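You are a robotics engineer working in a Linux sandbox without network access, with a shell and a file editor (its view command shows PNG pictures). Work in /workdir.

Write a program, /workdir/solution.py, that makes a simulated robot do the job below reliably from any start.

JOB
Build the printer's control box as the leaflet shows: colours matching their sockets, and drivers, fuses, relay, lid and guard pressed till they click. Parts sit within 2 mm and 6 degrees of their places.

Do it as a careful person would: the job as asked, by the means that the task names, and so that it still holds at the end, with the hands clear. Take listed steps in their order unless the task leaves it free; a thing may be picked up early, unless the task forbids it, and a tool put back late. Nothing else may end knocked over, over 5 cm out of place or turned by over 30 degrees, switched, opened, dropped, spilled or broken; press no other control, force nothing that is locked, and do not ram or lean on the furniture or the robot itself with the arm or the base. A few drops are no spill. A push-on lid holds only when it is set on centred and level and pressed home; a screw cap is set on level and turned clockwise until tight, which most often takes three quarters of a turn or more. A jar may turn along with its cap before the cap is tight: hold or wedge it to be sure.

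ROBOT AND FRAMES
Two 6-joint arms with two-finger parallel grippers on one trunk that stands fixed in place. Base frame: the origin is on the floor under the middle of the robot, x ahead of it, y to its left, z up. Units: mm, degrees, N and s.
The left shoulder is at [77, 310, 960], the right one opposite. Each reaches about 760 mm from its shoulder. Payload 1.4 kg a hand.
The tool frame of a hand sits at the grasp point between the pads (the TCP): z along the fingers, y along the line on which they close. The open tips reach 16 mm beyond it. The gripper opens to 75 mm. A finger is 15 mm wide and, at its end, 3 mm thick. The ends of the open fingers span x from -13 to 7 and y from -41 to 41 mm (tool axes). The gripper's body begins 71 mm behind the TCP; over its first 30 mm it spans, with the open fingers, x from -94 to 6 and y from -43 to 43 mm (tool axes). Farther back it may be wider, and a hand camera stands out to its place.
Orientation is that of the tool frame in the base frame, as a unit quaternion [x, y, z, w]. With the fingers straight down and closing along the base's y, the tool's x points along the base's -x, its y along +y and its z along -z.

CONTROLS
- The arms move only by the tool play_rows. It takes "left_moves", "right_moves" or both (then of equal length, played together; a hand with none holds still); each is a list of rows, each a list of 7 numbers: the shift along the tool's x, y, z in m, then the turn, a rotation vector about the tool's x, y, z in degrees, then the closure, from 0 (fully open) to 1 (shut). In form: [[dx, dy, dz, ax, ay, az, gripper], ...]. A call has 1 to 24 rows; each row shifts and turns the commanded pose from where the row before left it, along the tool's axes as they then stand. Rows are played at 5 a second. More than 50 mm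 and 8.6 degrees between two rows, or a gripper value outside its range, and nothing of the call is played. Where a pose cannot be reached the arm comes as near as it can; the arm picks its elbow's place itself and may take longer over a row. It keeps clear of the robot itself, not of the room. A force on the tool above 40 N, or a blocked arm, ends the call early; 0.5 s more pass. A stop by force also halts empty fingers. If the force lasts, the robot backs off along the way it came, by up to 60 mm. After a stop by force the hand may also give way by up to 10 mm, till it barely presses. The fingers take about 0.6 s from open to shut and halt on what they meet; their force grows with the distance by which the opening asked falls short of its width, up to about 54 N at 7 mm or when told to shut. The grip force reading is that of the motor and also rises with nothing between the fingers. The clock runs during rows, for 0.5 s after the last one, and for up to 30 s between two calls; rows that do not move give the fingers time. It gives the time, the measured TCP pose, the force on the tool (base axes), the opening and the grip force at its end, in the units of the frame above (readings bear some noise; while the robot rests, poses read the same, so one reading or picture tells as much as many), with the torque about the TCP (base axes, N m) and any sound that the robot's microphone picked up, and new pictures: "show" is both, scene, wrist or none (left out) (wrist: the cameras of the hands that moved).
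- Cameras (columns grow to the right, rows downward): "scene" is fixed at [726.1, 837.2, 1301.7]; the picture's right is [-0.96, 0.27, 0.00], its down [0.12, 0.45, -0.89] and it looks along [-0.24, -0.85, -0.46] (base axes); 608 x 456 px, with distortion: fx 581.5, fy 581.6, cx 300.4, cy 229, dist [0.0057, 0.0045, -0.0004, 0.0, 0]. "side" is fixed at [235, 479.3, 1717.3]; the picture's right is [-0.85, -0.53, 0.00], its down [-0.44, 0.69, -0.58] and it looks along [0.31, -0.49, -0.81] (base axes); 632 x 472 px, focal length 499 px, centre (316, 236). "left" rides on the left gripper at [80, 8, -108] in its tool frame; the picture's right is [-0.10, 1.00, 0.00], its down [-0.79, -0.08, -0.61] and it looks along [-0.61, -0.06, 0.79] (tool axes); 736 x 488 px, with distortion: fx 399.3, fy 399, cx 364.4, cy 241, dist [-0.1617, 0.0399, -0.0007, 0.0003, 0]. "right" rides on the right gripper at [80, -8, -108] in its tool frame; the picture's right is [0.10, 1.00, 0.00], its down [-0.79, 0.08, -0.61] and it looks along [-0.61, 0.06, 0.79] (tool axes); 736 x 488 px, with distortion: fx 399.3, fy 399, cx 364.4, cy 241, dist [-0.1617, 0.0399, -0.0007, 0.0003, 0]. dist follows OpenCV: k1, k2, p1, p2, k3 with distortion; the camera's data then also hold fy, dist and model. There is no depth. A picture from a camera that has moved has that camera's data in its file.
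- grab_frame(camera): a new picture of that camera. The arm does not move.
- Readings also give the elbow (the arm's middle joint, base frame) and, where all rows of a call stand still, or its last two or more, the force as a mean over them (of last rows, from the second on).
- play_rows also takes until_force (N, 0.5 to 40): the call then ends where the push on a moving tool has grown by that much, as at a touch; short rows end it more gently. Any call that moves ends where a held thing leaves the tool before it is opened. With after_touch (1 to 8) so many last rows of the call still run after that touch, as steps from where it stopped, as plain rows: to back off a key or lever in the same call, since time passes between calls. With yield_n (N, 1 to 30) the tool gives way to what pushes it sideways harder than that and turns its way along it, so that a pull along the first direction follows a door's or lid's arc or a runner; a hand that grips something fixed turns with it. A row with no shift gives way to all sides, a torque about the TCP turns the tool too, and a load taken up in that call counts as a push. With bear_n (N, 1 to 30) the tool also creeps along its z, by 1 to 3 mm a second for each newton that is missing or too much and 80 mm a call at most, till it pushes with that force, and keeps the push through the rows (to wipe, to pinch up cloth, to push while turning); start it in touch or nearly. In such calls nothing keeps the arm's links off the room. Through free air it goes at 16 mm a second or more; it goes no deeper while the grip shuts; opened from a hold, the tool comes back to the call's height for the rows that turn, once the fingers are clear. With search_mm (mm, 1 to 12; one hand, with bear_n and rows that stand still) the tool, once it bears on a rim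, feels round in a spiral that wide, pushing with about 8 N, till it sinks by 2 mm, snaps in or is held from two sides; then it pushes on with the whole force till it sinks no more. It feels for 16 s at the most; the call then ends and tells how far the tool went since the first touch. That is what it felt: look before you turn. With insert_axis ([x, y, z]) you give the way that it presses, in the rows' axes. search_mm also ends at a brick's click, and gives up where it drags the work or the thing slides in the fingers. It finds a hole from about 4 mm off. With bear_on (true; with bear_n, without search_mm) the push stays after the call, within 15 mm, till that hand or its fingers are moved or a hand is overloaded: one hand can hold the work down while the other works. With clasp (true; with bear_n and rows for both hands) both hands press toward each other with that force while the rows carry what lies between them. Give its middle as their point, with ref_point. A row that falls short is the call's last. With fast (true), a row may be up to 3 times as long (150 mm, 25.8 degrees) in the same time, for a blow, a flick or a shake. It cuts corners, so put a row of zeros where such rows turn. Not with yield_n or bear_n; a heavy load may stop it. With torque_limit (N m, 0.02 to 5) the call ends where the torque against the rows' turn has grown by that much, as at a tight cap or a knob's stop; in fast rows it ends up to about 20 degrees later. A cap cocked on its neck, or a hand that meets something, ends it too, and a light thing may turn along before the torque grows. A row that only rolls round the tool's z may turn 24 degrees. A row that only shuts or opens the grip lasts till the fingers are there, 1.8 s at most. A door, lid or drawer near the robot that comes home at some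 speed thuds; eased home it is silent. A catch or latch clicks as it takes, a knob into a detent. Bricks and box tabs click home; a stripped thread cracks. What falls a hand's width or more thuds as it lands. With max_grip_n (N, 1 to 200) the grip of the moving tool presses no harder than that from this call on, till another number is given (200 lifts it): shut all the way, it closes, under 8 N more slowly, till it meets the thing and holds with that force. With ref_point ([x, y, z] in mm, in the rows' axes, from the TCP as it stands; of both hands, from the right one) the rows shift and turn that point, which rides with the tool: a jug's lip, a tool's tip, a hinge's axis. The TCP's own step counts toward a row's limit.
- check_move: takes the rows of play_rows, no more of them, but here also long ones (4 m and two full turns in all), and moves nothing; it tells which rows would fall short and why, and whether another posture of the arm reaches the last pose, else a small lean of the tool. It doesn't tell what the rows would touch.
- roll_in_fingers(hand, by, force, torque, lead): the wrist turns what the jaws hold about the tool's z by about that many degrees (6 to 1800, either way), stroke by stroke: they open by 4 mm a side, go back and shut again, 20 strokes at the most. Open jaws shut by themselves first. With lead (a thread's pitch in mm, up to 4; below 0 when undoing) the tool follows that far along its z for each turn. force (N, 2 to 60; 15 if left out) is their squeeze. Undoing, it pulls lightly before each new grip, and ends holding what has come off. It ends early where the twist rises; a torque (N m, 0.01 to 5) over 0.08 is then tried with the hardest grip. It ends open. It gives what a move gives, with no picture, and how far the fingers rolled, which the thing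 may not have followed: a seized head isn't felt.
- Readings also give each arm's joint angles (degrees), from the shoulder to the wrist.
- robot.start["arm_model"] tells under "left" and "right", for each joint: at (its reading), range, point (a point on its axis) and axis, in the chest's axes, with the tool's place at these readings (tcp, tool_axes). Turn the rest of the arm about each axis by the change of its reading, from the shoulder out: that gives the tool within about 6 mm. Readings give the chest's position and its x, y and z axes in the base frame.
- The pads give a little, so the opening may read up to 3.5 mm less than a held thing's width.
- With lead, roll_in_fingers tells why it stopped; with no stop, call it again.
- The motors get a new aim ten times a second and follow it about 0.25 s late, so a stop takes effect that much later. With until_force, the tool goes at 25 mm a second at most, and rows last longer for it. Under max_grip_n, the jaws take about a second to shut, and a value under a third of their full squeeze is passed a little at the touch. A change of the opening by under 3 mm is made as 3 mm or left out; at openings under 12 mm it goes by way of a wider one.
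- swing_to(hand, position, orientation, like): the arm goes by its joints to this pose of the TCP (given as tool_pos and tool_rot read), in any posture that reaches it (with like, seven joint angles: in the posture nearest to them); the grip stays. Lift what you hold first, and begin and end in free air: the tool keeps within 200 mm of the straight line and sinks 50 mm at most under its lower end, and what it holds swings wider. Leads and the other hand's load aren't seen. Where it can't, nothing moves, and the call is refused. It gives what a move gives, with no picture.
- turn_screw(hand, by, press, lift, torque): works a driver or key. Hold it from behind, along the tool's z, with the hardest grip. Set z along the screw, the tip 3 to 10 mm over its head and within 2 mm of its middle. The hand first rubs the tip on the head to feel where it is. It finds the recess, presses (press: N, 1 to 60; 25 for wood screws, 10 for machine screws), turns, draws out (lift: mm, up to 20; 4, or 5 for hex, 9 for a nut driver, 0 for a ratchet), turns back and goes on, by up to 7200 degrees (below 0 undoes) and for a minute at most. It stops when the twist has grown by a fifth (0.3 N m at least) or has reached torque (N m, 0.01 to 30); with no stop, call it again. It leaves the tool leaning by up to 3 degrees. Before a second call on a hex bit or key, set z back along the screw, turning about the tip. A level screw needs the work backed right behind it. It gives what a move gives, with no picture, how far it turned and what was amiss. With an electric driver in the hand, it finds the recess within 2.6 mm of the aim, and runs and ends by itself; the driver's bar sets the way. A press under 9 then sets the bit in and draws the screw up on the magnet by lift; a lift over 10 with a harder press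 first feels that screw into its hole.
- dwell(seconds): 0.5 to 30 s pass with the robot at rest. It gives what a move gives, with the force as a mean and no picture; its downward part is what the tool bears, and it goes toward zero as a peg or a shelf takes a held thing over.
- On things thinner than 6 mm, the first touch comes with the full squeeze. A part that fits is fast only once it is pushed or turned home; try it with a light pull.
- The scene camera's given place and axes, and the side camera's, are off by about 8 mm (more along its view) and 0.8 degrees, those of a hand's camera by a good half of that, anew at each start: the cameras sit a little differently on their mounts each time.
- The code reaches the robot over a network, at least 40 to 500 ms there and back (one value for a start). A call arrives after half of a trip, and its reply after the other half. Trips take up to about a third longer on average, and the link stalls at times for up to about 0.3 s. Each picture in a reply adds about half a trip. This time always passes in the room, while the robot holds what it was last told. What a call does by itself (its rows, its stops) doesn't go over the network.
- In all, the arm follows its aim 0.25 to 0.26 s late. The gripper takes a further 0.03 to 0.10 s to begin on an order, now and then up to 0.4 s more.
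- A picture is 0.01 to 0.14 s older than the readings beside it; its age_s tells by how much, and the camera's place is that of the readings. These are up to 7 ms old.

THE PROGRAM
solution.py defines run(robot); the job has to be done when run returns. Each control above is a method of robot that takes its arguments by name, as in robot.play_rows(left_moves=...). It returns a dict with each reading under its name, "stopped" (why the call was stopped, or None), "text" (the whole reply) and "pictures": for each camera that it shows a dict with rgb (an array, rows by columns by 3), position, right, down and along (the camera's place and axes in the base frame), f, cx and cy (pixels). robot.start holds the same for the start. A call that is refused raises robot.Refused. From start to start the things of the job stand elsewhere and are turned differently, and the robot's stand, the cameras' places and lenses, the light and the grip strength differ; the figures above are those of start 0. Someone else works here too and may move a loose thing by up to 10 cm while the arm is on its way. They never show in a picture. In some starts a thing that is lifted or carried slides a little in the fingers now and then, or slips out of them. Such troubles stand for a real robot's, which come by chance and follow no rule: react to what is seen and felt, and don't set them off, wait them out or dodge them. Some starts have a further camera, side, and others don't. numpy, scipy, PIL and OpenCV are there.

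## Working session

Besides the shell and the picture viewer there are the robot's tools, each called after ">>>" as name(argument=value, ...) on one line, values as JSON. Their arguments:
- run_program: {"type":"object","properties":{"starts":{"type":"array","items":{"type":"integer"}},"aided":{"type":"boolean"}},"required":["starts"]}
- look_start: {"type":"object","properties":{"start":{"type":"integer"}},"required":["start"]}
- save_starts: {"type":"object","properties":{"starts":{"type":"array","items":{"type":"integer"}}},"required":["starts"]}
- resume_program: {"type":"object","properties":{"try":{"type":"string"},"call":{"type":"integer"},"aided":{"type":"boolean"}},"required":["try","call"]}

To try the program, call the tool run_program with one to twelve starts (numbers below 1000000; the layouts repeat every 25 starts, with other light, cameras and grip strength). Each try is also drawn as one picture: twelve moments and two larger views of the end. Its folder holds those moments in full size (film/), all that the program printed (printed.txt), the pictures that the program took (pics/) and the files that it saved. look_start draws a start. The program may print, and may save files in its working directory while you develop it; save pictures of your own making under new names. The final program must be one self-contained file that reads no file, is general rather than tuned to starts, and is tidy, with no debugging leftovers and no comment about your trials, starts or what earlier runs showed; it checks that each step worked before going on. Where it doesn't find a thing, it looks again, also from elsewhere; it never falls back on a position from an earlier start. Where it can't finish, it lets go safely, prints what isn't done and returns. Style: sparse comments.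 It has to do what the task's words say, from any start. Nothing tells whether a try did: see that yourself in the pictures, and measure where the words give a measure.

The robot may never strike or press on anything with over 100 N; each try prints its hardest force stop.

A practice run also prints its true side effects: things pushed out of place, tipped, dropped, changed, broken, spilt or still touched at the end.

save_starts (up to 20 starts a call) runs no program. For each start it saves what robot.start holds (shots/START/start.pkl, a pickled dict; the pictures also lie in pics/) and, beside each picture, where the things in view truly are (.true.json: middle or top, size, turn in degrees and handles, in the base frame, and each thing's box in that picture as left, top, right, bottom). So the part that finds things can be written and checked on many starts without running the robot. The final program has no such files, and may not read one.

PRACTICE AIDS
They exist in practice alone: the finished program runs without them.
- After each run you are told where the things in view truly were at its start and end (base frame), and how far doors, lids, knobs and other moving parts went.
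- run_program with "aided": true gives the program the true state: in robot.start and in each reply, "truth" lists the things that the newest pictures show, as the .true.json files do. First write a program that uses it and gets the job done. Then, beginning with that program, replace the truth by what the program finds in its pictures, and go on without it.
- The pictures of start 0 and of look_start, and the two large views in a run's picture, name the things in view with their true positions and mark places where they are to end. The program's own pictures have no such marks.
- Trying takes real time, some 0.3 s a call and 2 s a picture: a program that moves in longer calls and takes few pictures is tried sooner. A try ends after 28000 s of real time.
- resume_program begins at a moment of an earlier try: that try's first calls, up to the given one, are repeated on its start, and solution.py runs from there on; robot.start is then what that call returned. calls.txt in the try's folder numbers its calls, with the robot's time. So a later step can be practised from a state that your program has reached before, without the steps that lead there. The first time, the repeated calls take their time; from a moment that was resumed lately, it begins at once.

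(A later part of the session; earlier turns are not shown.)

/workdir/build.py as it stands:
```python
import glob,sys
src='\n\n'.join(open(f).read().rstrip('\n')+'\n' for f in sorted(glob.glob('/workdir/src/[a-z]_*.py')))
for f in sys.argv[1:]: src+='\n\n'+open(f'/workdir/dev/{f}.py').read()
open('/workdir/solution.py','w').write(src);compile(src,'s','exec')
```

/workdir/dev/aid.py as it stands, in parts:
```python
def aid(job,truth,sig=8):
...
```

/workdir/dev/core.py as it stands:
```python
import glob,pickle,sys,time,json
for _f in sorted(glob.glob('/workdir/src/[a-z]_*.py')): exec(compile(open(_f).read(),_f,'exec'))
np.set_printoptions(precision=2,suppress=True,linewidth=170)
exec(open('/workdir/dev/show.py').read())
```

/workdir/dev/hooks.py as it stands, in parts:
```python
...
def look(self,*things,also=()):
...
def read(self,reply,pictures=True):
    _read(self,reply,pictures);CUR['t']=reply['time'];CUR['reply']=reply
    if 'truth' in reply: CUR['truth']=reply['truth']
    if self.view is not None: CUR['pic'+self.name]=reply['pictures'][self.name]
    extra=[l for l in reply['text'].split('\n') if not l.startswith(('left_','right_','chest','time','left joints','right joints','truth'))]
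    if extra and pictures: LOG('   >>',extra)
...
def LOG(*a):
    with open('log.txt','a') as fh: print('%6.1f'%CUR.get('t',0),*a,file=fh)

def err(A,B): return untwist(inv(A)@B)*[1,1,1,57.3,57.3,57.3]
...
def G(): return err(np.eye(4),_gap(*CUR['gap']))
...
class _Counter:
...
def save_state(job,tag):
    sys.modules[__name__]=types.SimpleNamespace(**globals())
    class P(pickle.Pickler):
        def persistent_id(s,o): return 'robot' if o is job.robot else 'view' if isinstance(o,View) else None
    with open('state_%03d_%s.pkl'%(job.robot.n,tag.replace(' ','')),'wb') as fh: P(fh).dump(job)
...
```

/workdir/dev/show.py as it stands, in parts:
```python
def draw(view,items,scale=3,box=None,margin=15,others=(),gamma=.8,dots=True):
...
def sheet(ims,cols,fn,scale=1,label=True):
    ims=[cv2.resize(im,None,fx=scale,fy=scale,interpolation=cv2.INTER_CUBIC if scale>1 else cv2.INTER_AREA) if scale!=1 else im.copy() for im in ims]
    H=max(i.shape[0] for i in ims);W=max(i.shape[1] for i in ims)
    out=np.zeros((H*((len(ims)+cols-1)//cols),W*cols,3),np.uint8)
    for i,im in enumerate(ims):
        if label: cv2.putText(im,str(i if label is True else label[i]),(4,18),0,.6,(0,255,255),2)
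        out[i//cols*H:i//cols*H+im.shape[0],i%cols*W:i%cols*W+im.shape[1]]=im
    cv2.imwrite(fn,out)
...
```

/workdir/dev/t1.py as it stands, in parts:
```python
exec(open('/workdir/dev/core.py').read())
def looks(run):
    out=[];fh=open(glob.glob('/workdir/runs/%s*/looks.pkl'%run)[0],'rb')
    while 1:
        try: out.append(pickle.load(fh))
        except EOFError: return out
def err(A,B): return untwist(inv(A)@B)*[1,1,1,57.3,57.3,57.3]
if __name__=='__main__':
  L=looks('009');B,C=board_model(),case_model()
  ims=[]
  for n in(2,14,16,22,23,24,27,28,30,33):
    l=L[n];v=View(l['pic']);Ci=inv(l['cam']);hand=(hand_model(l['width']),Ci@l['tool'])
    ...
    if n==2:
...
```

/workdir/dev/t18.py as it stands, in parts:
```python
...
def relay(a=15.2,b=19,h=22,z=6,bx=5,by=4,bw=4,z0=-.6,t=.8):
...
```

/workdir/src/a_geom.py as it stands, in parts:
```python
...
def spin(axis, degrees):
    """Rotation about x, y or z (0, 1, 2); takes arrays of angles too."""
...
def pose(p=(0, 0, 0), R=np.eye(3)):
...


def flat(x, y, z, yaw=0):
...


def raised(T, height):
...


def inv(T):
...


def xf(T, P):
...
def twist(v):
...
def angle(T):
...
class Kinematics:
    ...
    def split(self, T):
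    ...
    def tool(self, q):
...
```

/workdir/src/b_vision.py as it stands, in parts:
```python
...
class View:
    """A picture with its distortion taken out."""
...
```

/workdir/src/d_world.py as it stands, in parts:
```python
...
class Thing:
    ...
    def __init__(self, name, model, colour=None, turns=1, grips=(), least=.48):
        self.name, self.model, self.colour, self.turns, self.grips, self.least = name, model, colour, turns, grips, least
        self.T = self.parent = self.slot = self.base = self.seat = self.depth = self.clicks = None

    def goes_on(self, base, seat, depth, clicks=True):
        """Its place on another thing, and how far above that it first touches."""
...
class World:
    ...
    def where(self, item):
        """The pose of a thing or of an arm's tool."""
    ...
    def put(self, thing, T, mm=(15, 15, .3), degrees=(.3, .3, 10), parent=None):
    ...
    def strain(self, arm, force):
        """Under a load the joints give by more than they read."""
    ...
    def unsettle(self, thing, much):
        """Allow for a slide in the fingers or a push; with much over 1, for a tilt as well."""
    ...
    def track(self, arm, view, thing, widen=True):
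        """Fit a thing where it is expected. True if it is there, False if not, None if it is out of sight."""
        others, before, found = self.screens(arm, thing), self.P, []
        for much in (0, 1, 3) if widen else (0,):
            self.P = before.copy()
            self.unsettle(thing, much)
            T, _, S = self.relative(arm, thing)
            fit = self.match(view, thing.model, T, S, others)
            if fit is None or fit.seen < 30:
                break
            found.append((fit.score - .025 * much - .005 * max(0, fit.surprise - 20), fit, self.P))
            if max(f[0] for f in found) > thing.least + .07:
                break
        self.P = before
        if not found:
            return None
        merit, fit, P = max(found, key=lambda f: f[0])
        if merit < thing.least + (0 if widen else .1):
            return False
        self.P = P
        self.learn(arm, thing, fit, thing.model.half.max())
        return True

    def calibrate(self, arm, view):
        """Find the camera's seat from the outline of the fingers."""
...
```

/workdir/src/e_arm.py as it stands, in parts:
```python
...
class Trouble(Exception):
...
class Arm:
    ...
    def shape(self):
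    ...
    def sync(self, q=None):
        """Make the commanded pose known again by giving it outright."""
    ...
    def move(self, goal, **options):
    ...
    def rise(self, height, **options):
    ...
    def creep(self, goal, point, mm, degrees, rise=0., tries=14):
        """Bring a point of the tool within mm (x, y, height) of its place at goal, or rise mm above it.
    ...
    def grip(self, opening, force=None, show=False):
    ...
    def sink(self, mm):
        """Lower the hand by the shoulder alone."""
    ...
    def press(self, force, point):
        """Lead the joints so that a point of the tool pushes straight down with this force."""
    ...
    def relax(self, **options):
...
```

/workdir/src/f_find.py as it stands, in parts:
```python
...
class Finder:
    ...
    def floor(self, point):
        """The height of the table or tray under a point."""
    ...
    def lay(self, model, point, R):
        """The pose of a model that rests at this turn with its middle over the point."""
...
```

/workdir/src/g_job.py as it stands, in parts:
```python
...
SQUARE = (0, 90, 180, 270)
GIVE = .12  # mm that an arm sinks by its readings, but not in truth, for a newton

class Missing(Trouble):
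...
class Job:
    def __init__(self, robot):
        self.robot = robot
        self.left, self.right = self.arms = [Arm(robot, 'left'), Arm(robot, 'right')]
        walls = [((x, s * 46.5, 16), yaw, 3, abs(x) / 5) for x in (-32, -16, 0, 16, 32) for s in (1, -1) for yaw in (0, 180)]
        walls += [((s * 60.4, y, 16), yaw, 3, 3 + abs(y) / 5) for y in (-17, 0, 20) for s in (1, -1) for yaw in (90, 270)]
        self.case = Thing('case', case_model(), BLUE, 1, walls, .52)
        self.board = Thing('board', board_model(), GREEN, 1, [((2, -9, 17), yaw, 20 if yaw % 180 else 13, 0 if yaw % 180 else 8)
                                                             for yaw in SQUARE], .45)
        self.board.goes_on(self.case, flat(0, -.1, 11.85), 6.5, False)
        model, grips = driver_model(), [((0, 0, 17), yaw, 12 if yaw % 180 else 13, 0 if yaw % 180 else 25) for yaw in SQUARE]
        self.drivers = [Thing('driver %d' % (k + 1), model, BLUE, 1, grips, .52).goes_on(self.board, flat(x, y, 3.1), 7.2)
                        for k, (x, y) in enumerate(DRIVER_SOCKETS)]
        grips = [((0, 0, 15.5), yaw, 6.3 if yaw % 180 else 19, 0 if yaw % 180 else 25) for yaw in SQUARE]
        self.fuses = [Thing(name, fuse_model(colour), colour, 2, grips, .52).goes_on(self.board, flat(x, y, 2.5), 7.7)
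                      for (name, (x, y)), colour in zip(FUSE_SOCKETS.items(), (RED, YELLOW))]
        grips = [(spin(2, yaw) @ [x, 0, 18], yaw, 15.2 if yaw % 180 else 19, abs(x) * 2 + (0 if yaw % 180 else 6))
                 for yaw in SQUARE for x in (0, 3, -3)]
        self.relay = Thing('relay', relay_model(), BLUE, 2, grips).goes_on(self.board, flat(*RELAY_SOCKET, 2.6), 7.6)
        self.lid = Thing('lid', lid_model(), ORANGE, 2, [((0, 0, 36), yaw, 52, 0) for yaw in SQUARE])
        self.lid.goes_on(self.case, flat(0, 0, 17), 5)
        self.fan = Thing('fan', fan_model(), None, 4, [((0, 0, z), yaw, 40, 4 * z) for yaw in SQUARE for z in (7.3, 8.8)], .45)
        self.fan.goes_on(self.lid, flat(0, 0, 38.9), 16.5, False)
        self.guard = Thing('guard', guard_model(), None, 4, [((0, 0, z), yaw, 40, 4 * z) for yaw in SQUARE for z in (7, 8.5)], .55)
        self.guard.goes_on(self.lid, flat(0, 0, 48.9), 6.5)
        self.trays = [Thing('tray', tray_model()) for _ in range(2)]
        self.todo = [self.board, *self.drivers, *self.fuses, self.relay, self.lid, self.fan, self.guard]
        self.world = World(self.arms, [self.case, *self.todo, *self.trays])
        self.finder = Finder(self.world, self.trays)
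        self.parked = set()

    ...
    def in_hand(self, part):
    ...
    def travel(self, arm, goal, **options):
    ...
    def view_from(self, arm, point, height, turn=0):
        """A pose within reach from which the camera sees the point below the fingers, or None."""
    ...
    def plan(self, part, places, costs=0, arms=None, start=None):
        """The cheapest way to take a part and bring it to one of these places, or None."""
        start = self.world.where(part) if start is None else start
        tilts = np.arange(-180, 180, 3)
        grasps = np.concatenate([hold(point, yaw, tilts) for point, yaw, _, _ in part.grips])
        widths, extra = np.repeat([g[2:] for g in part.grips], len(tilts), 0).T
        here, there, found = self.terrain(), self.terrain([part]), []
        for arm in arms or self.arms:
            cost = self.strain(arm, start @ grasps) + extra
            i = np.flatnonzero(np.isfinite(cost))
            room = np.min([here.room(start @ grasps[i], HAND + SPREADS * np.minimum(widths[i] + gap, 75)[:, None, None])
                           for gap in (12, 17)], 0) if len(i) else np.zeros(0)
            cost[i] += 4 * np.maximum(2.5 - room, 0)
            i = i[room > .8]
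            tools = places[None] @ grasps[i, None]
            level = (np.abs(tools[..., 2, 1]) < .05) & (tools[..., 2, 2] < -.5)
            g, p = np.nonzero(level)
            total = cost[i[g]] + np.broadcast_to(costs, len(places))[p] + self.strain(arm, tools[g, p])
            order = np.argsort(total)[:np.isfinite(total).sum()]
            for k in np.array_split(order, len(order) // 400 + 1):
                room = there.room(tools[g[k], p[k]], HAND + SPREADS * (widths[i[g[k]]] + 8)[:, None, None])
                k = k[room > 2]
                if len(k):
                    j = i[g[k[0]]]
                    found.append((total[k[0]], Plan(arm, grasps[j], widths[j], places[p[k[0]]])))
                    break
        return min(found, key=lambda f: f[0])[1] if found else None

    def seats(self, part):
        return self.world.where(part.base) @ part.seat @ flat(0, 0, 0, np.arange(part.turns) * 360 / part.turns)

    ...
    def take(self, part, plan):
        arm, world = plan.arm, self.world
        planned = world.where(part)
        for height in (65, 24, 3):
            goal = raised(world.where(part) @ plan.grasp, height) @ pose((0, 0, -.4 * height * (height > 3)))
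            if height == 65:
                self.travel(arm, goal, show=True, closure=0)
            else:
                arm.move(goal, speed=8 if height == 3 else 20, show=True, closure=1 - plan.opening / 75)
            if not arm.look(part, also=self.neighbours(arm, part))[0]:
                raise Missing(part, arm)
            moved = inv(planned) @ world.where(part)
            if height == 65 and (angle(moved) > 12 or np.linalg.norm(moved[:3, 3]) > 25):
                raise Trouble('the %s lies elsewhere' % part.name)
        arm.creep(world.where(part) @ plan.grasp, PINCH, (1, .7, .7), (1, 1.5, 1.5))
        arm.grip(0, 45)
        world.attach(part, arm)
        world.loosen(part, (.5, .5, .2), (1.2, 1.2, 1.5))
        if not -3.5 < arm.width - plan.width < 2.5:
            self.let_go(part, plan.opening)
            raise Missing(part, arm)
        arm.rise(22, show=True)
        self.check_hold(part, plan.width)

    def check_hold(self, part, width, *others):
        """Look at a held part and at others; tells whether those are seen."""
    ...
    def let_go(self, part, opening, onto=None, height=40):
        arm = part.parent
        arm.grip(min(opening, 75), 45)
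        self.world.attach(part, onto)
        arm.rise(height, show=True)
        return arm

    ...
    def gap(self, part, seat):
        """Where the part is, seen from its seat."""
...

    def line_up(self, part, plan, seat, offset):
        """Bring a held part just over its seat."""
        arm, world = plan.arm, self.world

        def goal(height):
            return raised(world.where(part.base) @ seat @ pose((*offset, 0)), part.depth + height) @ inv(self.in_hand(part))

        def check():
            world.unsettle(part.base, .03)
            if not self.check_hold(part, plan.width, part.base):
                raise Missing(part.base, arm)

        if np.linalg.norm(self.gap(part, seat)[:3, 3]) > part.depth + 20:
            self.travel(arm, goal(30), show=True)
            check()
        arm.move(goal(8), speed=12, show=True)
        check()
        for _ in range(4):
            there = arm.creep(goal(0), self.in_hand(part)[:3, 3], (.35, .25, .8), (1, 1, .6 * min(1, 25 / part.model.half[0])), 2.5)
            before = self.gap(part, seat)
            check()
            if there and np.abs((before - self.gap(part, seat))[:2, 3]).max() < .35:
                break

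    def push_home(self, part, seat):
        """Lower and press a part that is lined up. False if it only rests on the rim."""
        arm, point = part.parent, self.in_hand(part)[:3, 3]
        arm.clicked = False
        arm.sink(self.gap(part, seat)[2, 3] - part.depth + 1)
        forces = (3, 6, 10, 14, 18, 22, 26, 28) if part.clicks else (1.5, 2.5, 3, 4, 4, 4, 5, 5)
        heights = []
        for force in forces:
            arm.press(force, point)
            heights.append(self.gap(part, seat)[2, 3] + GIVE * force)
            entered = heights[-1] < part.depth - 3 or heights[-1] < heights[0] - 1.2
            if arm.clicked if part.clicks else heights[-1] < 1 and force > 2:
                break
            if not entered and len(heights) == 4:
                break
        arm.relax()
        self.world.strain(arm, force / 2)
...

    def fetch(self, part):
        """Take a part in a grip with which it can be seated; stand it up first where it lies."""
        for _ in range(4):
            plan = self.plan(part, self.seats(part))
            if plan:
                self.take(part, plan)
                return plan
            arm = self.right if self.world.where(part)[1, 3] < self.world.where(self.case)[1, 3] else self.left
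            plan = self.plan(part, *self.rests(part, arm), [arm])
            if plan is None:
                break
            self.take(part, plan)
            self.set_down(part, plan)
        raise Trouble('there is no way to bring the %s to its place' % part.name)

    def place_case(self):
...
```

```bash
cd /workdir && python - <<'E'
p='src/d_world.py';s=open(p).read()
s=s.replace("fit is None or fit.seen < 30:","fit is None or fit.seen < min(1.6 * thing.model.half.max(), 80):")
s=s.replace("""        self.T = self.parent = self.slot = self.base = self.seat = self.depth = self.clicks = None
""","""        self.T = self.parent = self.slot = self.base = self.seat = self.depth = self.clicks = None
        self.lean, self.span = np.eye(4), 4
""")
open(p,'w').write(s)
p='src/g_job.py';s=open(p).read()
s=s.replace("""        grips = [((0, 0, 15.5)""","""        # The last socket lies outside the pegs: a push there tips the board till its corner meets the floor.
        self.drivers[-1].lean = twist(np.radians([0, 0, 0, -8.2, 2.7, 0]))
        grips = [((0, 0, 15.5)""")
s=s.replace("self.lid.goes_on(self.case, flat(0, 0, 17), 5)","self.lid.goes_on(self.case, flat(0, 0, 17), 5).span = 42")
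s=s.replace("(np.abs(tools[..., 2, 1]) < .05)","(np.abs(tools[..., 2, 1]) < .06)")
s=s.replace("""        return self.world.where(part.base) @ part.seat @ flat(0, 0, 0, np.arange(part.turns) * 360 / part.turns)""",
"""        return self.world.where(part.base) @ part.seat @ flat(0, 0, 0, np.arange(part.turns) * 360 / part.turns) @ part.lean""")
s=s.replace("        arm.grip(0, 45)\n","        arm.grip(0, 60 if part.clicks else 40)\n").replace("arm.grip(min(opening, 75), 45)","arm.grip(min(opening, 75))")
a=s.index("    def line_up(");b=s.index("    def fetch(")
s=s[:a]+'''    def line_up(self, part, plan, seat, offset):
        """Bring a held part just over its seat."""
        arm, world = plan.arm, self.world
        touch = part.depth + angle(part.lean) / 6

        def goal(height):
            place = world.where(part.base) @ seat @ pose((*offset, 0)) @ part.lean
            return raised(place, touch + height) @ inv(self.in_hand(part))

        def check():
            world.unsettle(part.base, .03)
            if not self.check_hold(part, plan.width, part.base):
                raise Missing(part.base, arm)

        if np.linalg.norm(self.gap(part, seat)[:3, 3]) > touch + 20:
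            self.travel(arm, goal(30), show=True)
            check()
        arm.move(goal(8), speed=12, show=True)
        check()
        for _ in range(4):
            there = arm.creep(goal(0), self.in_hand(part)[:3, 3], (.35, .25, .8), (1, 1, .6 * min(1, 25 / part.model.half[0])), 2.5)
            before = self.gap(part, seat)
            check()
            if there and np.abs((before - self.gap(part, seat))[:2, 3]).max() < .35:
                break

    def push_home(self, part, seat):
        """Lower and press a part that is lined up. False if it only rests on the rim."""
        arm, point = part.parent, self.in_hand(part)[:3, 3]
        arm.clicked = False
        arm.sink(self.gap(part, seat)[2, 3] - part.depth + 1)
        forces = (3, 7, 11, 15, 18, 21, 24, 27) if part.clicks else (1.5, 2.5, 3, 4, 4, 4, 5, 5)
        heights = []
        for force in forces:
            arm.press(force, point)
            heights.append(self.gap(part, seat)[2, 3] + GIVE * force)
            entered = heights[-1] < part.depth - 3.5 or heights[-1] < heights[0] - 1.2
            if arm.clicked if part.clicks else heights[-1] < 1 and force > 2:
                break
            if not entered and len(heights) == 5:
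                break
        arm.relax()
        self.world.strain(arm, force / 2)
        self.world.unsettle(part, .3)
        self.world.unsettle(part.base, .3)
        return entered or arm.clicked

    def thumb(self, arm, part, seat, turn):
        """Press on top of a part with the fingertips."""
        world = self.world
        top = xf(world.where(part), (0, 0, max(P[:, 2].max() for P, _, _ in part.model.solids if np.ptp(P[:, 1]) > 9)))
        goal = pose(top - turn @ TIP, turn)
        arm.move(raised(goal, 6), speed=10, closure=1 - part.span / 75)
        arm.creep(goal, TIP, (.8, .6, 1), (2, 2, 3), 3)
        arm.sink(4)
        for force in (4, 10, 16, 21, 25, 28) if part.clicks else (2, 4):
            arm.press(force, TIP)
            LOG('tip', xf(inv(world.where(part.base) @ seat) @ arm.tool(), TIP))
            if arm.clicked:
                break
        arm.relax()
        world.unsettle(part.base, .5)
        arm.rise(30, show=True, closure=0)

    def insert(self, part, plan):
        arm, world = plan.arm, self.world
        seats = part.seat @ flat(0, 0, 0, np.arange(part.turns) * 360 / part.turns)
        seat = min(seats, key=lambda S: angle(inv(world.where(part.base) @ S) @ plan.place))
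        for offset in ((0, 0), (0, 0), (0, 1), (0, -1), (.7, 0), (-.7, 0), (0, 2), (0, -2)):
            self.line_up(part, plan, seat, offset)
            if self.push_home(part, seat):
                break
            arm.rise(6)
        else:
            raise Trouble('the %s does not go in' % part.name)
        turn = arm.tool()[:3, :3]
        self.let_go(part, plan.width + 8, part.base)
        for attempt in range(3):
            world.put(part, raised(seat, 0 if arm.clicked else 2), *((.3, .5) if arm.clicked else ((.7, .7, 2), (4, 4, 1))), part.base)
            arm.look(part.base, part)
            LOG('gap', err(np.eye(4), self.gap(part, seat)))
            if arm.clicked or not part.clicks:
                return
            self.thumb(arm, part, seat, turn)

'''+s[b:]
s=s.replace("GIVE = .12","TIP = np.array([0., 0, 16])\nGIVE = .12")
open(p,'w').write(s)
E
cat > dev/x5.py <<'E'
import traceback
def run(robot):
    robot=_Counter(robot)
    j=Job(robot);w=j.world
    for a in j.arms:
        LOG(w.calibrate(a,a.view),w.calibrate(a,a.view),w.x[a.slot[25:]]);a.view=None;a.sync()
    tr=aid(j,robot.start['truth']);t=tr['relay'][0]
    w.put(j.relay,j.finder.lay(j.relay.model,np.array(t['centre']),spin(2,t['yaw']+180)@spin(1,90)),(8,8,.3),(.3,.3,3))
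    for a,ts in((j.left,[j.board,*j.drivers,*j.fuses,j.case]),(j.right,[j.lid,j.fan,j.guard,j.case])):
        for h in(200,110):
            j.travel(a,j.view_from(a,w.where(ts[0])[:3,3],h),show=True);a.look(*ts)
    x=round(tr['controller case'][0]['centre'][0])
    todo={411:[j.board,j.relay],398:[j.board,j.drivers[3],*j.fuses]}.get(x,j.todo[-3:])
    try:
        if x in(411,398): j.place_case()
        for part in todo:
            for k in range(2):
                try:
                    save_state(j,part.name)
                    plan=j.fetch(part);j.insert(part,plan);a=plan.arm
                    LOG('DONE',part.name,a.clicked,G());print(part.name,a.clicked,G(),CUR['t'])
                    break
                except Trouble as e:
                    LOG('TROUBLE',e);print('TROUBLE',e,CUR['t'])
                    if part.parent in j.arms: return
    except Trouble as e: print(e)
E
python build.py show hooks aid x5
```

```text
(no output)
```

>>> run_program(starts=[6,3,10,13], aided=true)

```text
start 6: the program ran to its end; ended at 159 s after 64 calls; force stops 0; side effects: none; picture: runs/016_start6/film.png
truly, at the start (base frame, mm): controller case middle [411.0, -39.0, 761.0], turned -89.0 degrees; main board middle [387.0, 133.0, 765.0], turned -88.0 degrees; case fan middle [334.0, -430.0, 759.0], turned 150.0 degrees; stepper driver middle [347.0, 271.0, 765.0], turned -88.0 degrees; stepper driver middle [348.0, 229.0, 765.0], turned -88.0 degrees; stepper driver middle [412.0, 274.0, 765.0], turned -88.0 degrees; stepper driver middle [413.0, 232.0, 765.0], turned -88.0 degrees; blade fuse middle [345.0, 319.0, 764.0], turned -88.0 degrees; blade fuse middle [410.0, 321.0, 764.0], turned -88.0 degrees; relay middle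 [483.0, -507.0, 758.0], turned 98.0 degrees; case lid middle [384.0, -217.0, 781.0], turned 33.0 degrees; fan guard middle [361.0, -335.0, 758.0], turned -51.0 degrees; board tray middle [379.0, 210.0, 755.0], turned -88.0 degrees; lid tray middle [370.0, -301.0, 754.0], turned -86.0 degrees; brass insert middle [530.0, 290.0, 772.0], slid to 0.0 (shut 0.0, open 3.0); sensor block middle [530.0, 290.0, 761.0], turned -82.0 degrees
truly, at the end (base frame, mm): controller case middle [323.0, -49.0, 761.0], turned -96.0 degrees; main board middle [323.0, -49.0, 772.0], turned -96.0 degrees; case fan middle [334.0, -430.0, 759.0], turned 150.0 degrees; stepper driver middle [347.0, 271.0, 765.0], turned -88.0 degrees; stepper driver middle [348.0, 229.0, 765.0], turned -88.0 degrees; stepper driver middle [412.0, 274.0, 765.0], turned -88.0 degrees; stepper driver middle [413.0, 232.0, 765.0], turned -88.0 degrees; blade fuse middle [345.0, 319.0, 764.0], turned -88.0 degrees; blade fuse middle [410.0, 321.0, 764.0], turned -88.0 degrees; relay middle [425.0, -498.0, 758.0], turned 101.0 degrees; case lid middle [384.0, -217.0, 781.0], turned 33.0 degrees; fan guard middle [361.0, -335.0, 758.0], turned -51.0 degrees; red plug middle [474.0, -553.0, 755.0], turned 1.0 degrees; red plug middle [474.0, -587.0, 755.0], turned 15.0 degrees; usb stick middle [600.0, -570.0, 803.0], turned -90.0 degrees; green plug middle [474.0, -621.0, 755.0], turned -7.0 degrees
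truly, parts that move: brass insert slides from 0 (shut) to 3 (open) mm: 0 at the start, 0 to 0 on the way, 0 at the end
board False [-0.19 -0.36  0.27 -0.24  0.15  0.03] 139.7
TROUBLE the relay is not where it was 155.3
TROUBLE the relay is not where it was 158.8

start 3: the program ran to its end; ended at 287 s after 133 calls; force stops 0; side effects: cb fuse20 is still touched; picture: runs/016_start3/film.png
truly, at the start (base frame, mm): controller case middle [398.0, 9.0, 761.0], turned 15.0 degrees; main board middle [431.0, 188.0, 765.0], turned -92.0 degrees; case fan middle [376.0, -298.0, 759.0], turned -92.0 degrees; stepper driver middle [402.0, 329.0, 765.0], turned -92.0 degrees; stepper driver middle [400.0, 287.0, 765.0], turned -92.0 degrees; stepper driver middle [467.0, 327.0, 765.0], turned -92.0 degrees; stepper driver middle [465.0, 285.0, 765.0], turned -92.0 degrees; blade fuse middle [404.0, 377.0, 764.0], turned -92.0 degrees; blade fuse middle [469.0, 374.0, 764.0], turned -92.0 degrees; relay middle [481.0, -391.0, 762.0], turned 153.0 degrees; case lid middle [426.0, -184.0, 781.0], turned -92.0 degrees; fan guard middle [478.0, -287.0, 758.0], turned 19.0 degrees; board tray middle [429.0, 266.0, 755.0], turned -92.0 degrees; brass insert middle [580.0, 340.0, 772.0], slid to 0.0 (shut 0.0, open 3.0); lid tray middle [418.0, -262.0, 754.0], turned -92.0 degrees; sensor block middle [580.0, 340.0, 761.0], turned -82.0 degrees
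truly, at the end (base frame, mm): controller case middle [367.0, 25.0, 761.0], turned -96.0 degrees; main board middle [367.0, 25.0, 772.0], turned -96.0 degrees; case fan middle [376.0, -298.0, 759.0], turned -92.0 degrees; stepper driver middle [402.0, 329.0, 765.0], turned -92.0 degrees; stepper driver middle [400.0, 287.0, 765.0], turned -92.0 degrees; stepper driver middle [384.0, -13.0, 776.0], turned -96.0 degrees; stepper driver middle [465.0, 285.0, 765.0], turned -92.0 degrees; blade fuse middle [351.0, 65.0, 774.0], turned -95.0 degrees; blade fuse middle [347.0, 49.0, 807.0], turned -96.0 degrees; relay middle [481.0, -391.0, 762.0], turned 153.0 degrees; case lid middle [426.0, -184.0, 781.0], turned -92.0 degrees; fan guard middle [478.0, -287.0, 758.0], turned 19.0 degrees; board tray middle [429.0, 266.0, 755.0], turned -92.0 degrees; red lead middle [433.0, -520.0, 752.0]; lid tray middle [418.0, -262.0, 754.0], turned -92.0 degrees; green lead middle [433.0, -588.0, 752.0]
truly, parts that move: brass insert slides from 0 (shut) to 3 (open) mm: 0 at the start, 0 to 0 on the way, 0 at the end
board False [-0.19 -0.38  0.42 -0.11 -0.02  0.02] 136.1
driver 4 True [-0.1   0.09  0.05 -0.01 -0.2   0.06] 194.0
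red fuse True [-0.11  0.    0.01  0.05 -0.1   0.06] 263.4
TROUBLE the board is not where it was 287.3

start 10: the program ran to its end; ended at 55 s after 15 calls; force stops 0; side effects: cb lid is still touched; picture: runs/016_start10/film.png
truly, at the start (base frame, mm): controller case middle [485.0, -49.0, 761.0], turned 7.0 degrees; main board middle [456.0, 143.0, 765.0], turned -89.0 degrees; case fan middle [433.0, -363.0, 759.0], turned 46.0 degrees; stepper driver middle [419.0, 283.0, 765.0], turned -89.0 degrees; stepper driver middle [420.0, 241.0, 765.0], turned -89.0 degrees; stepper driver middle [484.0, 284.0, 765.0], turned -89.0 degrees; stepper driver middle [485.0, 242.0, 765.0], turned -89.0 degrees; blade fuse middle [418.0, 330.0, 764.0], turned -89.0 degrees; blade fuse middle [483.0, 331.0, 764.0], turned -89.0 degrees; relay middle [591.0, -366.0, 758.0], turned 159.0 degrees; case lid middle [424.0, -235.0, 781.0], turned 103.0 degrees; fan guard middle [515.0, -350.0, 758.0], turned 149.0 degrees; board tray middle [450.0, 221.0, 755.0], turned -89.0 degrees; lid tray middle [451.0, -325.0, 754.0], turned -89.0 degrees; red lead middle [483.0, -570.0, 752.0]; green lead middle [483.0, -638.0, 752.0]
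truly, at the end (base frame, mm): controller case middle [485.0, -49.0, 761.0], turned 7.0 degrees; main board middle [456.0, 143.0, 765.0], turned -89.0 degrees; case fan middle [433.0, -363.0, 759.0], turned 46.0 degrees; stepper driver middle [419.0, 283.0, 765.0], turned -89.0 degrees; stepper driver middle [420.0, 241.0, 765.0], turned -89.0 degrees; stepper driver middle [484.0, 284.0, 765.0], turned -89.0 degrees; stepper driver middle [485.0, 242.0, 765.0], turned -89.0 degrees; blade fuse middle [418.0, 330.0, 764.0], turned -89.0 degrees; blade fuse middle [483.0, 331.0, 764.0], turned -89.0 degrees; relay middle [591.0, -366.0, 758.0], turned 159.0 degrees; case lid middle [488.0, -54.0, 826.0], turned -173.0 degrees; fan guard middle [515.0, -350.0, 758.0], turned 149.0 degrees; lid tray middle [451.0, -325.0, 754.0], turned -89.0 degrees; board tray middle [450.0, 221.0, 755.0], turned -89.0 degrees; soldering iron cord middle [706.0, -228.0, 756.0]; leaflet middle [776.0, -65.0, 919.0], turned -90.0 degrees
truly, parts that move: brass insert slides from 0 (shut) to 3 (open) mm: 0 at the start, 0 to 0 on the way, 0 at the end
TROUBLE the case is not where it was 55.2

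start 13: the program ran to its end; ended at 62 s after 18 calls; force stops 0; side effects: cb lid is still touched; picture: runs/016_start13/film.png
truly, at the start (base frame, mm): controller case middle [519.0, -11.0, 761.0], turned -16.0 degrees; main board middle [466.0, 160.0, 765.0], turned -89.0 degrees; case fan middle [468.0, -369.0, 759.0], turned -43.0 degrees; stepper driver middle [429.0, 299.0, 765.0], turned -89.0 degrees; stepper driver middle [430.0, 257.0, 765.0], turned -89.0 degrees; stepper driver middle [494.0, 300.0, 765.0], turned -89.0 degrees; stepper driver middle [495.0, 258.0, 765.0], turned -89.0 degrees; blade fuse middle [429.0, 347.0, 764.0], turned -89.0 degrees; blade fuse middle [494.0, 348.0, 764.0], turned -89.0 degrees; relay middle [429.0, -422.0, 762.0], turned 131.0 degrees; case lid middle [483.0, -171.0, 781.0], turned -176.0 degrees; fan guard middle [505.0, -308.0, 758.0], turned -91.0 degrees; board tray middle [460.0, 238.0, 755.0], turned -89.0 degrees; lid tray middle [465.0, -270.0, 754.0], turned -91.0 degrees; brass insert middle [630.0, 340.0, 772.0], slid to 0.0 (shut 0.0, open 3.0); sensor block middle [630.0, 340.0, 761.0], turned -82.0 degrees
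truly, at the end (base frame, mm): controller case middle [519.0, -11.0, 761.0], turned -16.0 degrees; main board middle [466.0, 160.0, 765.0], turned -89.0 degrees; case fan middle [468.0, -369.0, 759.0], turned -43.0 degrees; stepper driver middle [429.0, 299.0, 765.0], turned -89.0 degrees; stepper driver middle [430.0, 257.0, 765.0], turned -89.0 degrees; stepper driver middle [494.0, 300.0, 765.0], turned -89.0 degrees; stepper driver middle [495.0, 258.0, 765.0], turned -89.0 degrees; blade fuse middle [429.0, 347.0, 764.0], turned -89.0 degrees; blade fuse middle [494.0, 348.0, 764.0], turned -89.0 degrees; relay middle [429.0, -422.0, 762.0], turned 157.0 degrees; case lid middle [513.0, -13.0, 799.0], turned 164.0 degrees; fan guard middle [505.0, -308.0, 758.0], turned -91.0 degrees; soldering iron cord middle [706.0, -178.0, 756.0]; lid tray middle [465.0, -270.0, 754.0], turned -91.0 degrees; board tray middle [460.0, 238.0, 755.0], turned -89.0 degrees; leaflet middle [776.0, -15.0, 919.0], turned -90.0 degrees
truly, parts that move: brass insert slides from 0 (shut) to 3 (open) mm: 0 at the start, 0 to 0 on the way, 0 at the end
TROUBLE the case is not where it was 62.0
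```

```bash
cd /workdir; cat runs/016_start10/log.txt | cut -c1-200
```

```text
   0.0 True True [-4.34 -1.17  9.9  -0.01 -0.01 -0.01]
   1.2 True True [ 3.04  3.36  4.87  0.    0.   -0.  ]
   9.4   look000 l board 0.48,s1/0.48,s1/0.48,s0 n844; driver 1 -; driver 2 0.60,s1 n210; driver 3 -; driver 4 0.58,s0/0.58,s0/0.57,s1 n205; red fuse -; yellow fuse 0.64,s0 n21; case 0.65,s2 n360
  15.3   look001 l board 0.64,s1 n891; driver 1 -; driver 2 0.61,s0 n211; driver 3 -; driver 4 0.56,s0/0.55,s0/0.56,s0 n208; red fuse -; yellow fuse -; case 0.65,s0 n238
  25.8   look002 r lid 0.87,s1 n288; fan 0.66,s0 n189; guard 0.95,s0 n319; case 0.73,s1 n366
  30.1   look003 r lid 0.83,s1 n350; fan 0.69,s1 n184; guard 0.95,s0 n304; case 0.69,s3 n287
  30.1 PLAN lid right w 52 tilt 6 6 [  7.  31. 107.  40.  97.  82.] [30. 62. 47. 64. 93. 21.] to [484. -50. 767.] yaw -173 up 1.00 cpu 0.0
  36.0   look004 r lid 0.86,s2 n296
  39.7   look005 r lid 0.75,s1 n276
  42.8   look006 r lid 0.63,s2 n293
  44.5   creep True 1
  49.4   look007 r lid 0.61,s2 n280
  49.4  took lid 51.3 [-0.95 -0.39  0.52 -0.49 -0.06  0.07]
  55.2   look008 r lid 0.61,s0 n278; case -
  55.2 TROUBLE the case is not where it was
```

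```bash
cd /workdir && rm -f v/a.png; tail -12 runs/016_start13/log.txt | cut -c1-200; sed -n '/PLAN driver 4/,$p' runs/016_start3/log.txt | cut -c1-160 | grep -v creep; python - <<'E'
import cv2,numpy as np,glob
exec(open('dev/show.py').read())
f=lambda s,k:cv2.imread(sorted(glob.glob('runs/016_start%d/look*.jpg'%s))[k])
sheet([f(10,-1),f(13,-2),f(13,-1),f(3,-1)],2,'v/a.png',.75)
E
```

```text
  26.5   look002 r lid 0.83,s1 n253; fan -; guard 0.31,s0/0.30,s0/0.94,s0 n78; case 0.75,s1 n395
  30.7   look003 r lid 0.83,s1 n329; fan NO 0.34,s1/0.34,s1/0.34,s1 n37; guard 0.91,s1 n328; case 0.70,s2 n250
  30.7 PLAN lid right w 52 tilt 18 18 [ 16.  44.  85.  47.  73. -75.] [ 32.  66.  39.  60.  79. -38.] to [517. -10. 767.] yaw 164 up 1.00 cpu 0.0
  36.5   look004 r lid 0.79,s5 n298
  39.9   look005 r lid 0.69,s2 n365
  43.2   look006 r lid 0.64,s1 n346
  48.6   creep True 3
  53.4   look007 r lid 0.63,s4 n339
  53.4  took lid 51.4 [-0.01  1.32 -0.13  0.62 -0.03 -0.42]
  57.8   look008 r lid 0.65,s1 n339; case 0.57,s2/0.57,s1/0.58,s0 n133
  62.0   look009 r lid 0.66,s0 n339; case -
  62.0 TROUBLE the case is not where it was
 136.1 PLAN driver 4 left w 12 tilt 9 0 [-3. 45. 87. 43. 90. -6.] [41. 62. 52. 70. 94. 33.] to [388. -13. 763.] yaw -97 up 0.99 cpu 0.0
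 141.7   look019 l driver 1 NO 0.08,s0 n25; driver 4 0.71,s1 n182
 144.8   look020 l driver 1 NO 0.59,s2 n172; driver 2 NO 0.62,s3 n231; driver 4 0.81,s1 n182
 147.9   look021 l red fuse NO 0.58,s2 n42; driver 4 0.80,s1 n180
 164.9   look022 l driver 4 0.80,s1 n121
 164.9  took driver 4 11.0 [-0.19 -0.43 -0.21 -0.64  0.6   0.27]
 170.4   look023 l driver 4 0.73,s0 n128; board 0.68,s5 n810
 173.2   look024 l driver 4 0.70,s0 n127; board 0.63,s4 n793
 178.3   look025 l driver 4 0.70,s0 n127; board 0.64,s2 n786
 178.3  lined driver 4 (0, 0) [ 0.42  0.25 10.69 -8.39  2.43  0.21]
 180.2   sink [-0.55 -1.11  6.57] [-1.36  1.2   1.77]
 181.8   press 3 5.48 [-0.45 -0.47] [ 0.86 -0.02  3.63]
 183.3   press 7 5.01 [-1.05  0.07] [ 3.71 -2.28 10.56]
 184.9   press 11 3.15 [-1.11  0.81] [ 2.55 -1.91 13.8 ]
 186.4   press 15 2.82 [-1.5   0.73] [ 1.41 -1.01 16.93]
 188.0    >> ['heard: snap']
 188.0   press 18 -0.27 [-1.79  0.84] [-0.17 -0.04 18.72]
 194.0   look026 l board 0.65,s1 n778; driver 4 0.62,s1 n182
 194.0 gap [-0.1   0.09  0.05 -0.01 -0.2   0.06]
 194.0 DONE driver 4 True [-0.1   0.09  0.05 -0.01 -0.2   0.06]
 194.0 PLAN red fuse left w 6.3 tilt 6 5 [-11.  36. 105.  37.  90. -14.] [36. 40. 95. 45. 94. 29.] to [358.  63. 763.] yaw -97 up 1.00 cpu 0.0
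 200.6   look027 l driver 3 NO 0.62,s1 n224; red fuse 0.78,s3 n52
 203.7   look028 l red fuse 0.78,s1 n50
 206.7   look029 l red fuse 0.76,s0 n49
 214.2   look030 l red fuse 0.70,s1 n26
 214.2  took red fuse 5.3 [ 0.47  0.36 -0.14  0.18 -0.29 -0.5 ]
 219.3   look031 l red fuse 0.56,s0/0.60,s1/0.53,s16 n26; board 0.61,s14 n671
 222.2   look032 l red fuse 0.68,s0 n27; board 0.58,s3 n514
 237.2   look033 l red fuse 0.56,s0/0.57,s0/0.54,s0 n27; board 0.59,s4 n526
 249.1   look034 l red fuse 0.59,s0/0.61,s0/0.60,s1 n26; board 0.58,s1 n510
 249.1  lined red fuse (0, 0) [ 0.48  0.32  9.39 -0.05 -0.9   0.08]
 251.2   sink [-0.08 -0.45  7.59] [-1.27  0.61  2.46]
 252.7   press 3 7.66 [-0.11 -0.63] [-0.01 -0.32  3.77]
 254.3   press 7 6.51 [-0.56 -0.73] [ 0.32 -0.16  8.24]
 255.8   press 11 6.31 [-0.75 -1.1 ] [ 0.8  -0.52 12.16]
 257.5    >> ['heard: snap']
 257.5   press 15 2.57 [-1.35 -1.09] [ 0.23 -0.16 15.13]
 263.4   look035 l board 0.57,s1 n639; red fuse 0.65,s1 n51
 263.4 gap [-0.11  0.    0.01  0.05 -0.1   0.06]
 263.4 DONE red fuse True [-0.11  0.    0.01  0.05 -0.1   0.06]
 263.4 PLAN yellow fuse left w 19.0 tilt 14 15 [  -9.   47.   84.   56.   78. -103.] [ 40.  36. 101.  39.  78. -57.] to [356.  45. 764.] yaw -97 up 1.00 cpu 0.0
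 269.8   look036 l yellow fuse 0.84,s4 n66
 272.9   look037 l yellow fuse 0.92,s0 n58
 275.8   look038 l yellow fuse 0.77,s1 n59
 281.9   look039 l yellow fuse 0.53,s1/0.54,s0/0.56,s0 n34
 281.9  took yellow fuse 17.9 [ 0.94 -0.09 -0.13  0.11  0.52  0.02]
 287.3   look040 l yellow fuse 0.67,s0 n34; board NO 0.44,s8/0.45,s8/0.45,s1 n697
 287.3 TROUBLE the board is not where it was
```

View /workdir/v/a.png

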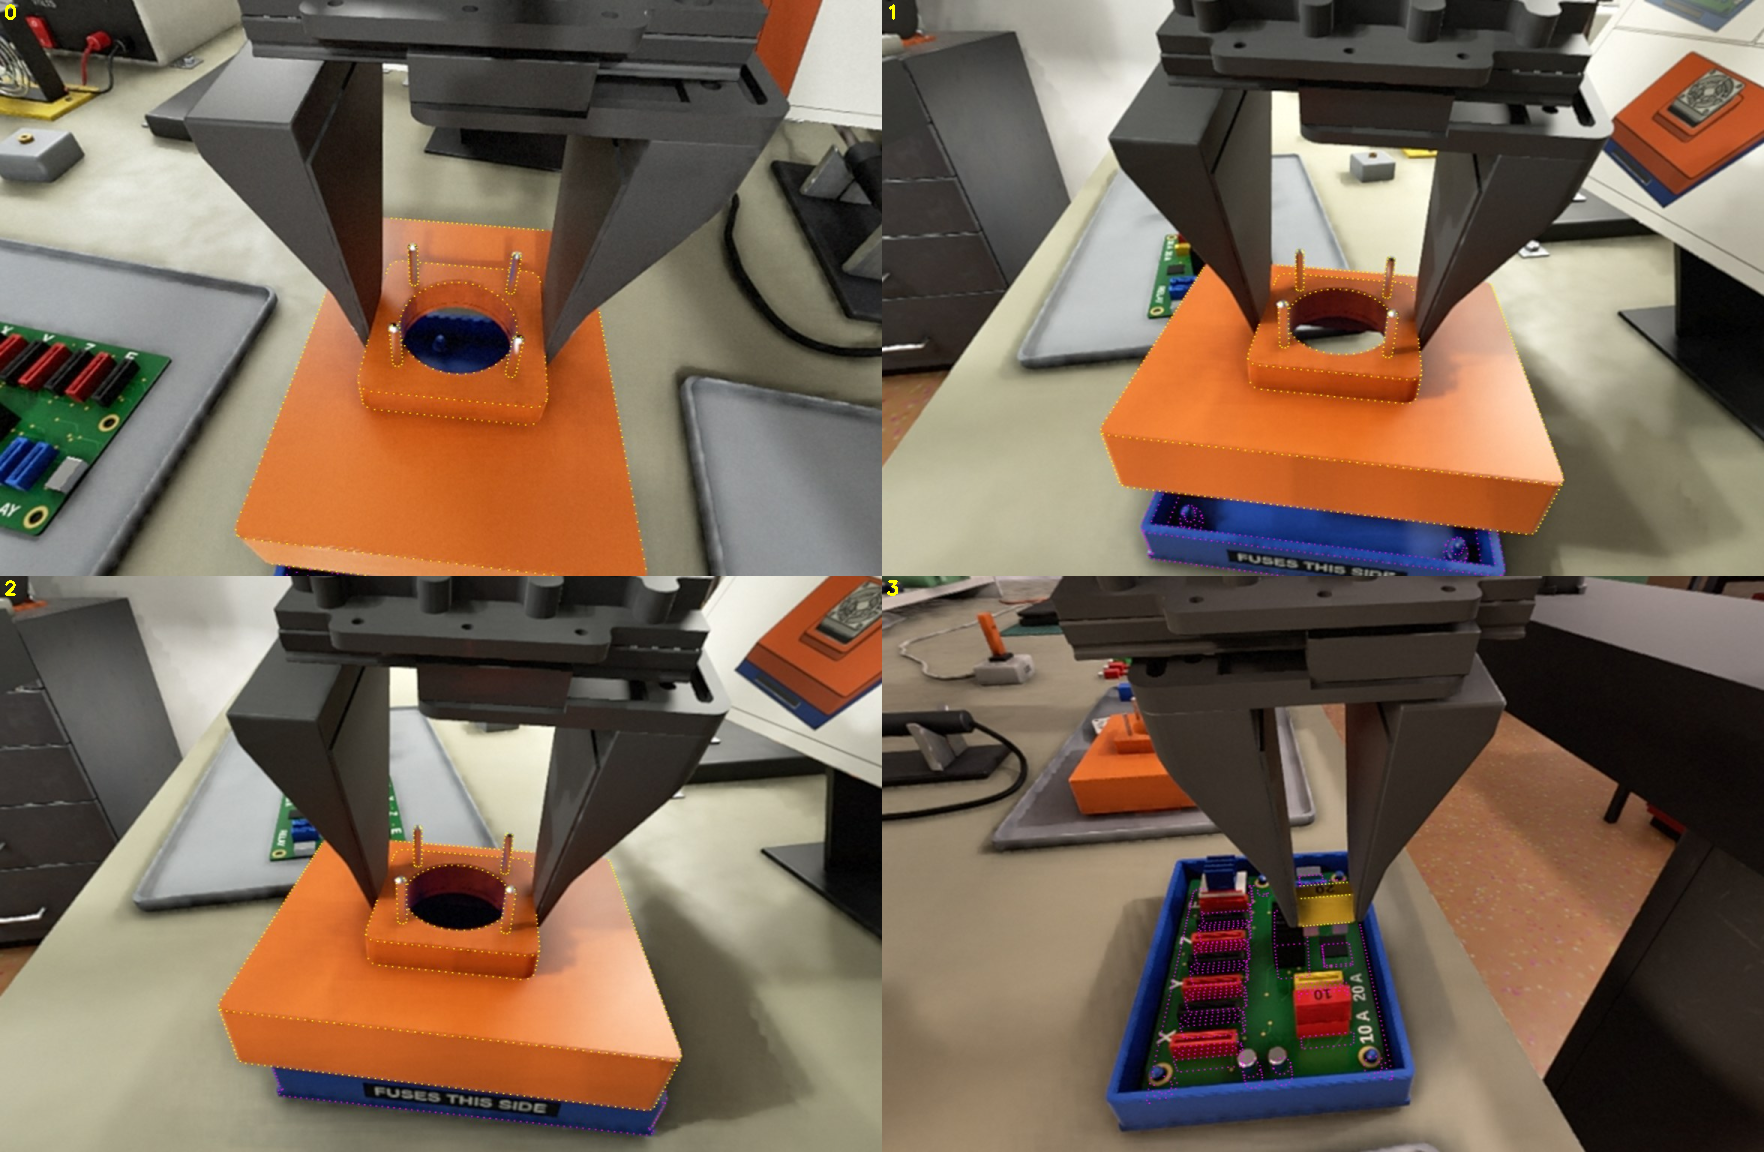

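```bash
cd /workdir && rm -f v/a.png; cat > /tmp/a.py <<'E'
exec(open('/workdir/dev/t1.py').read().split("if __name__")[0])
ims=[]
for s,n in((0,1),(2,5),(3,0),(5,4),(7,6),(9,1)):
    l=looks('012_start%d/'%s)[n];v=View(l['pic']);im=draw(v,[],.7,[0,0,864,552])
    c=cv2.GaussianBlur(v.image,(0,0),1.5);y=(c[...,0]+c[...,1]-2*c[...,2])/(c.sum(-1)+30)
    f=cv2.resize(np.clip(128+y*800,0,255).astype(np.uint8)[::-1,::-1],im.shape[1::-1])
    ims+=[im,cv2.cvtColor(f,cv2.COLOR_GRAY2BGR)]
sheet([ims[i] for i in (0,2,4,1,3,5,6,8,10,7,9,11)],3,'v/a.png',.9)
E
python /tmp/a.py
```

```text
Traceback (most recent call last):
  File "/tmp/a.py", line 4, in <module>
    l=looks('012_start%d/'%s)[n];v=View(l['pic']);im=draw(v,[],.7,[0,0,864,552])
      ~~~~~^^^^^^^^^^^^^^^^^^
  File "<string>", line 3, in looks
IndexError: list index out of range
```

View /workdir/v/a.png

```text
The path /workdir/v/a.png does not exist. Please provide a valid path.
```

```bash
cd /workdir && sed -i "s#glob.glob('/workdir/runs/%s\*/looks.pkl'%run)\[0\]#sorted(glob.glob('/workdir/runs/%s*/looks.pkl'%run),key=len)[0]#" dev/t1.py && sed -i "s#012_start%d/#012_start%d#" /tmp/a.py && python /tmp/a.py
```

```text
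(no output)
```

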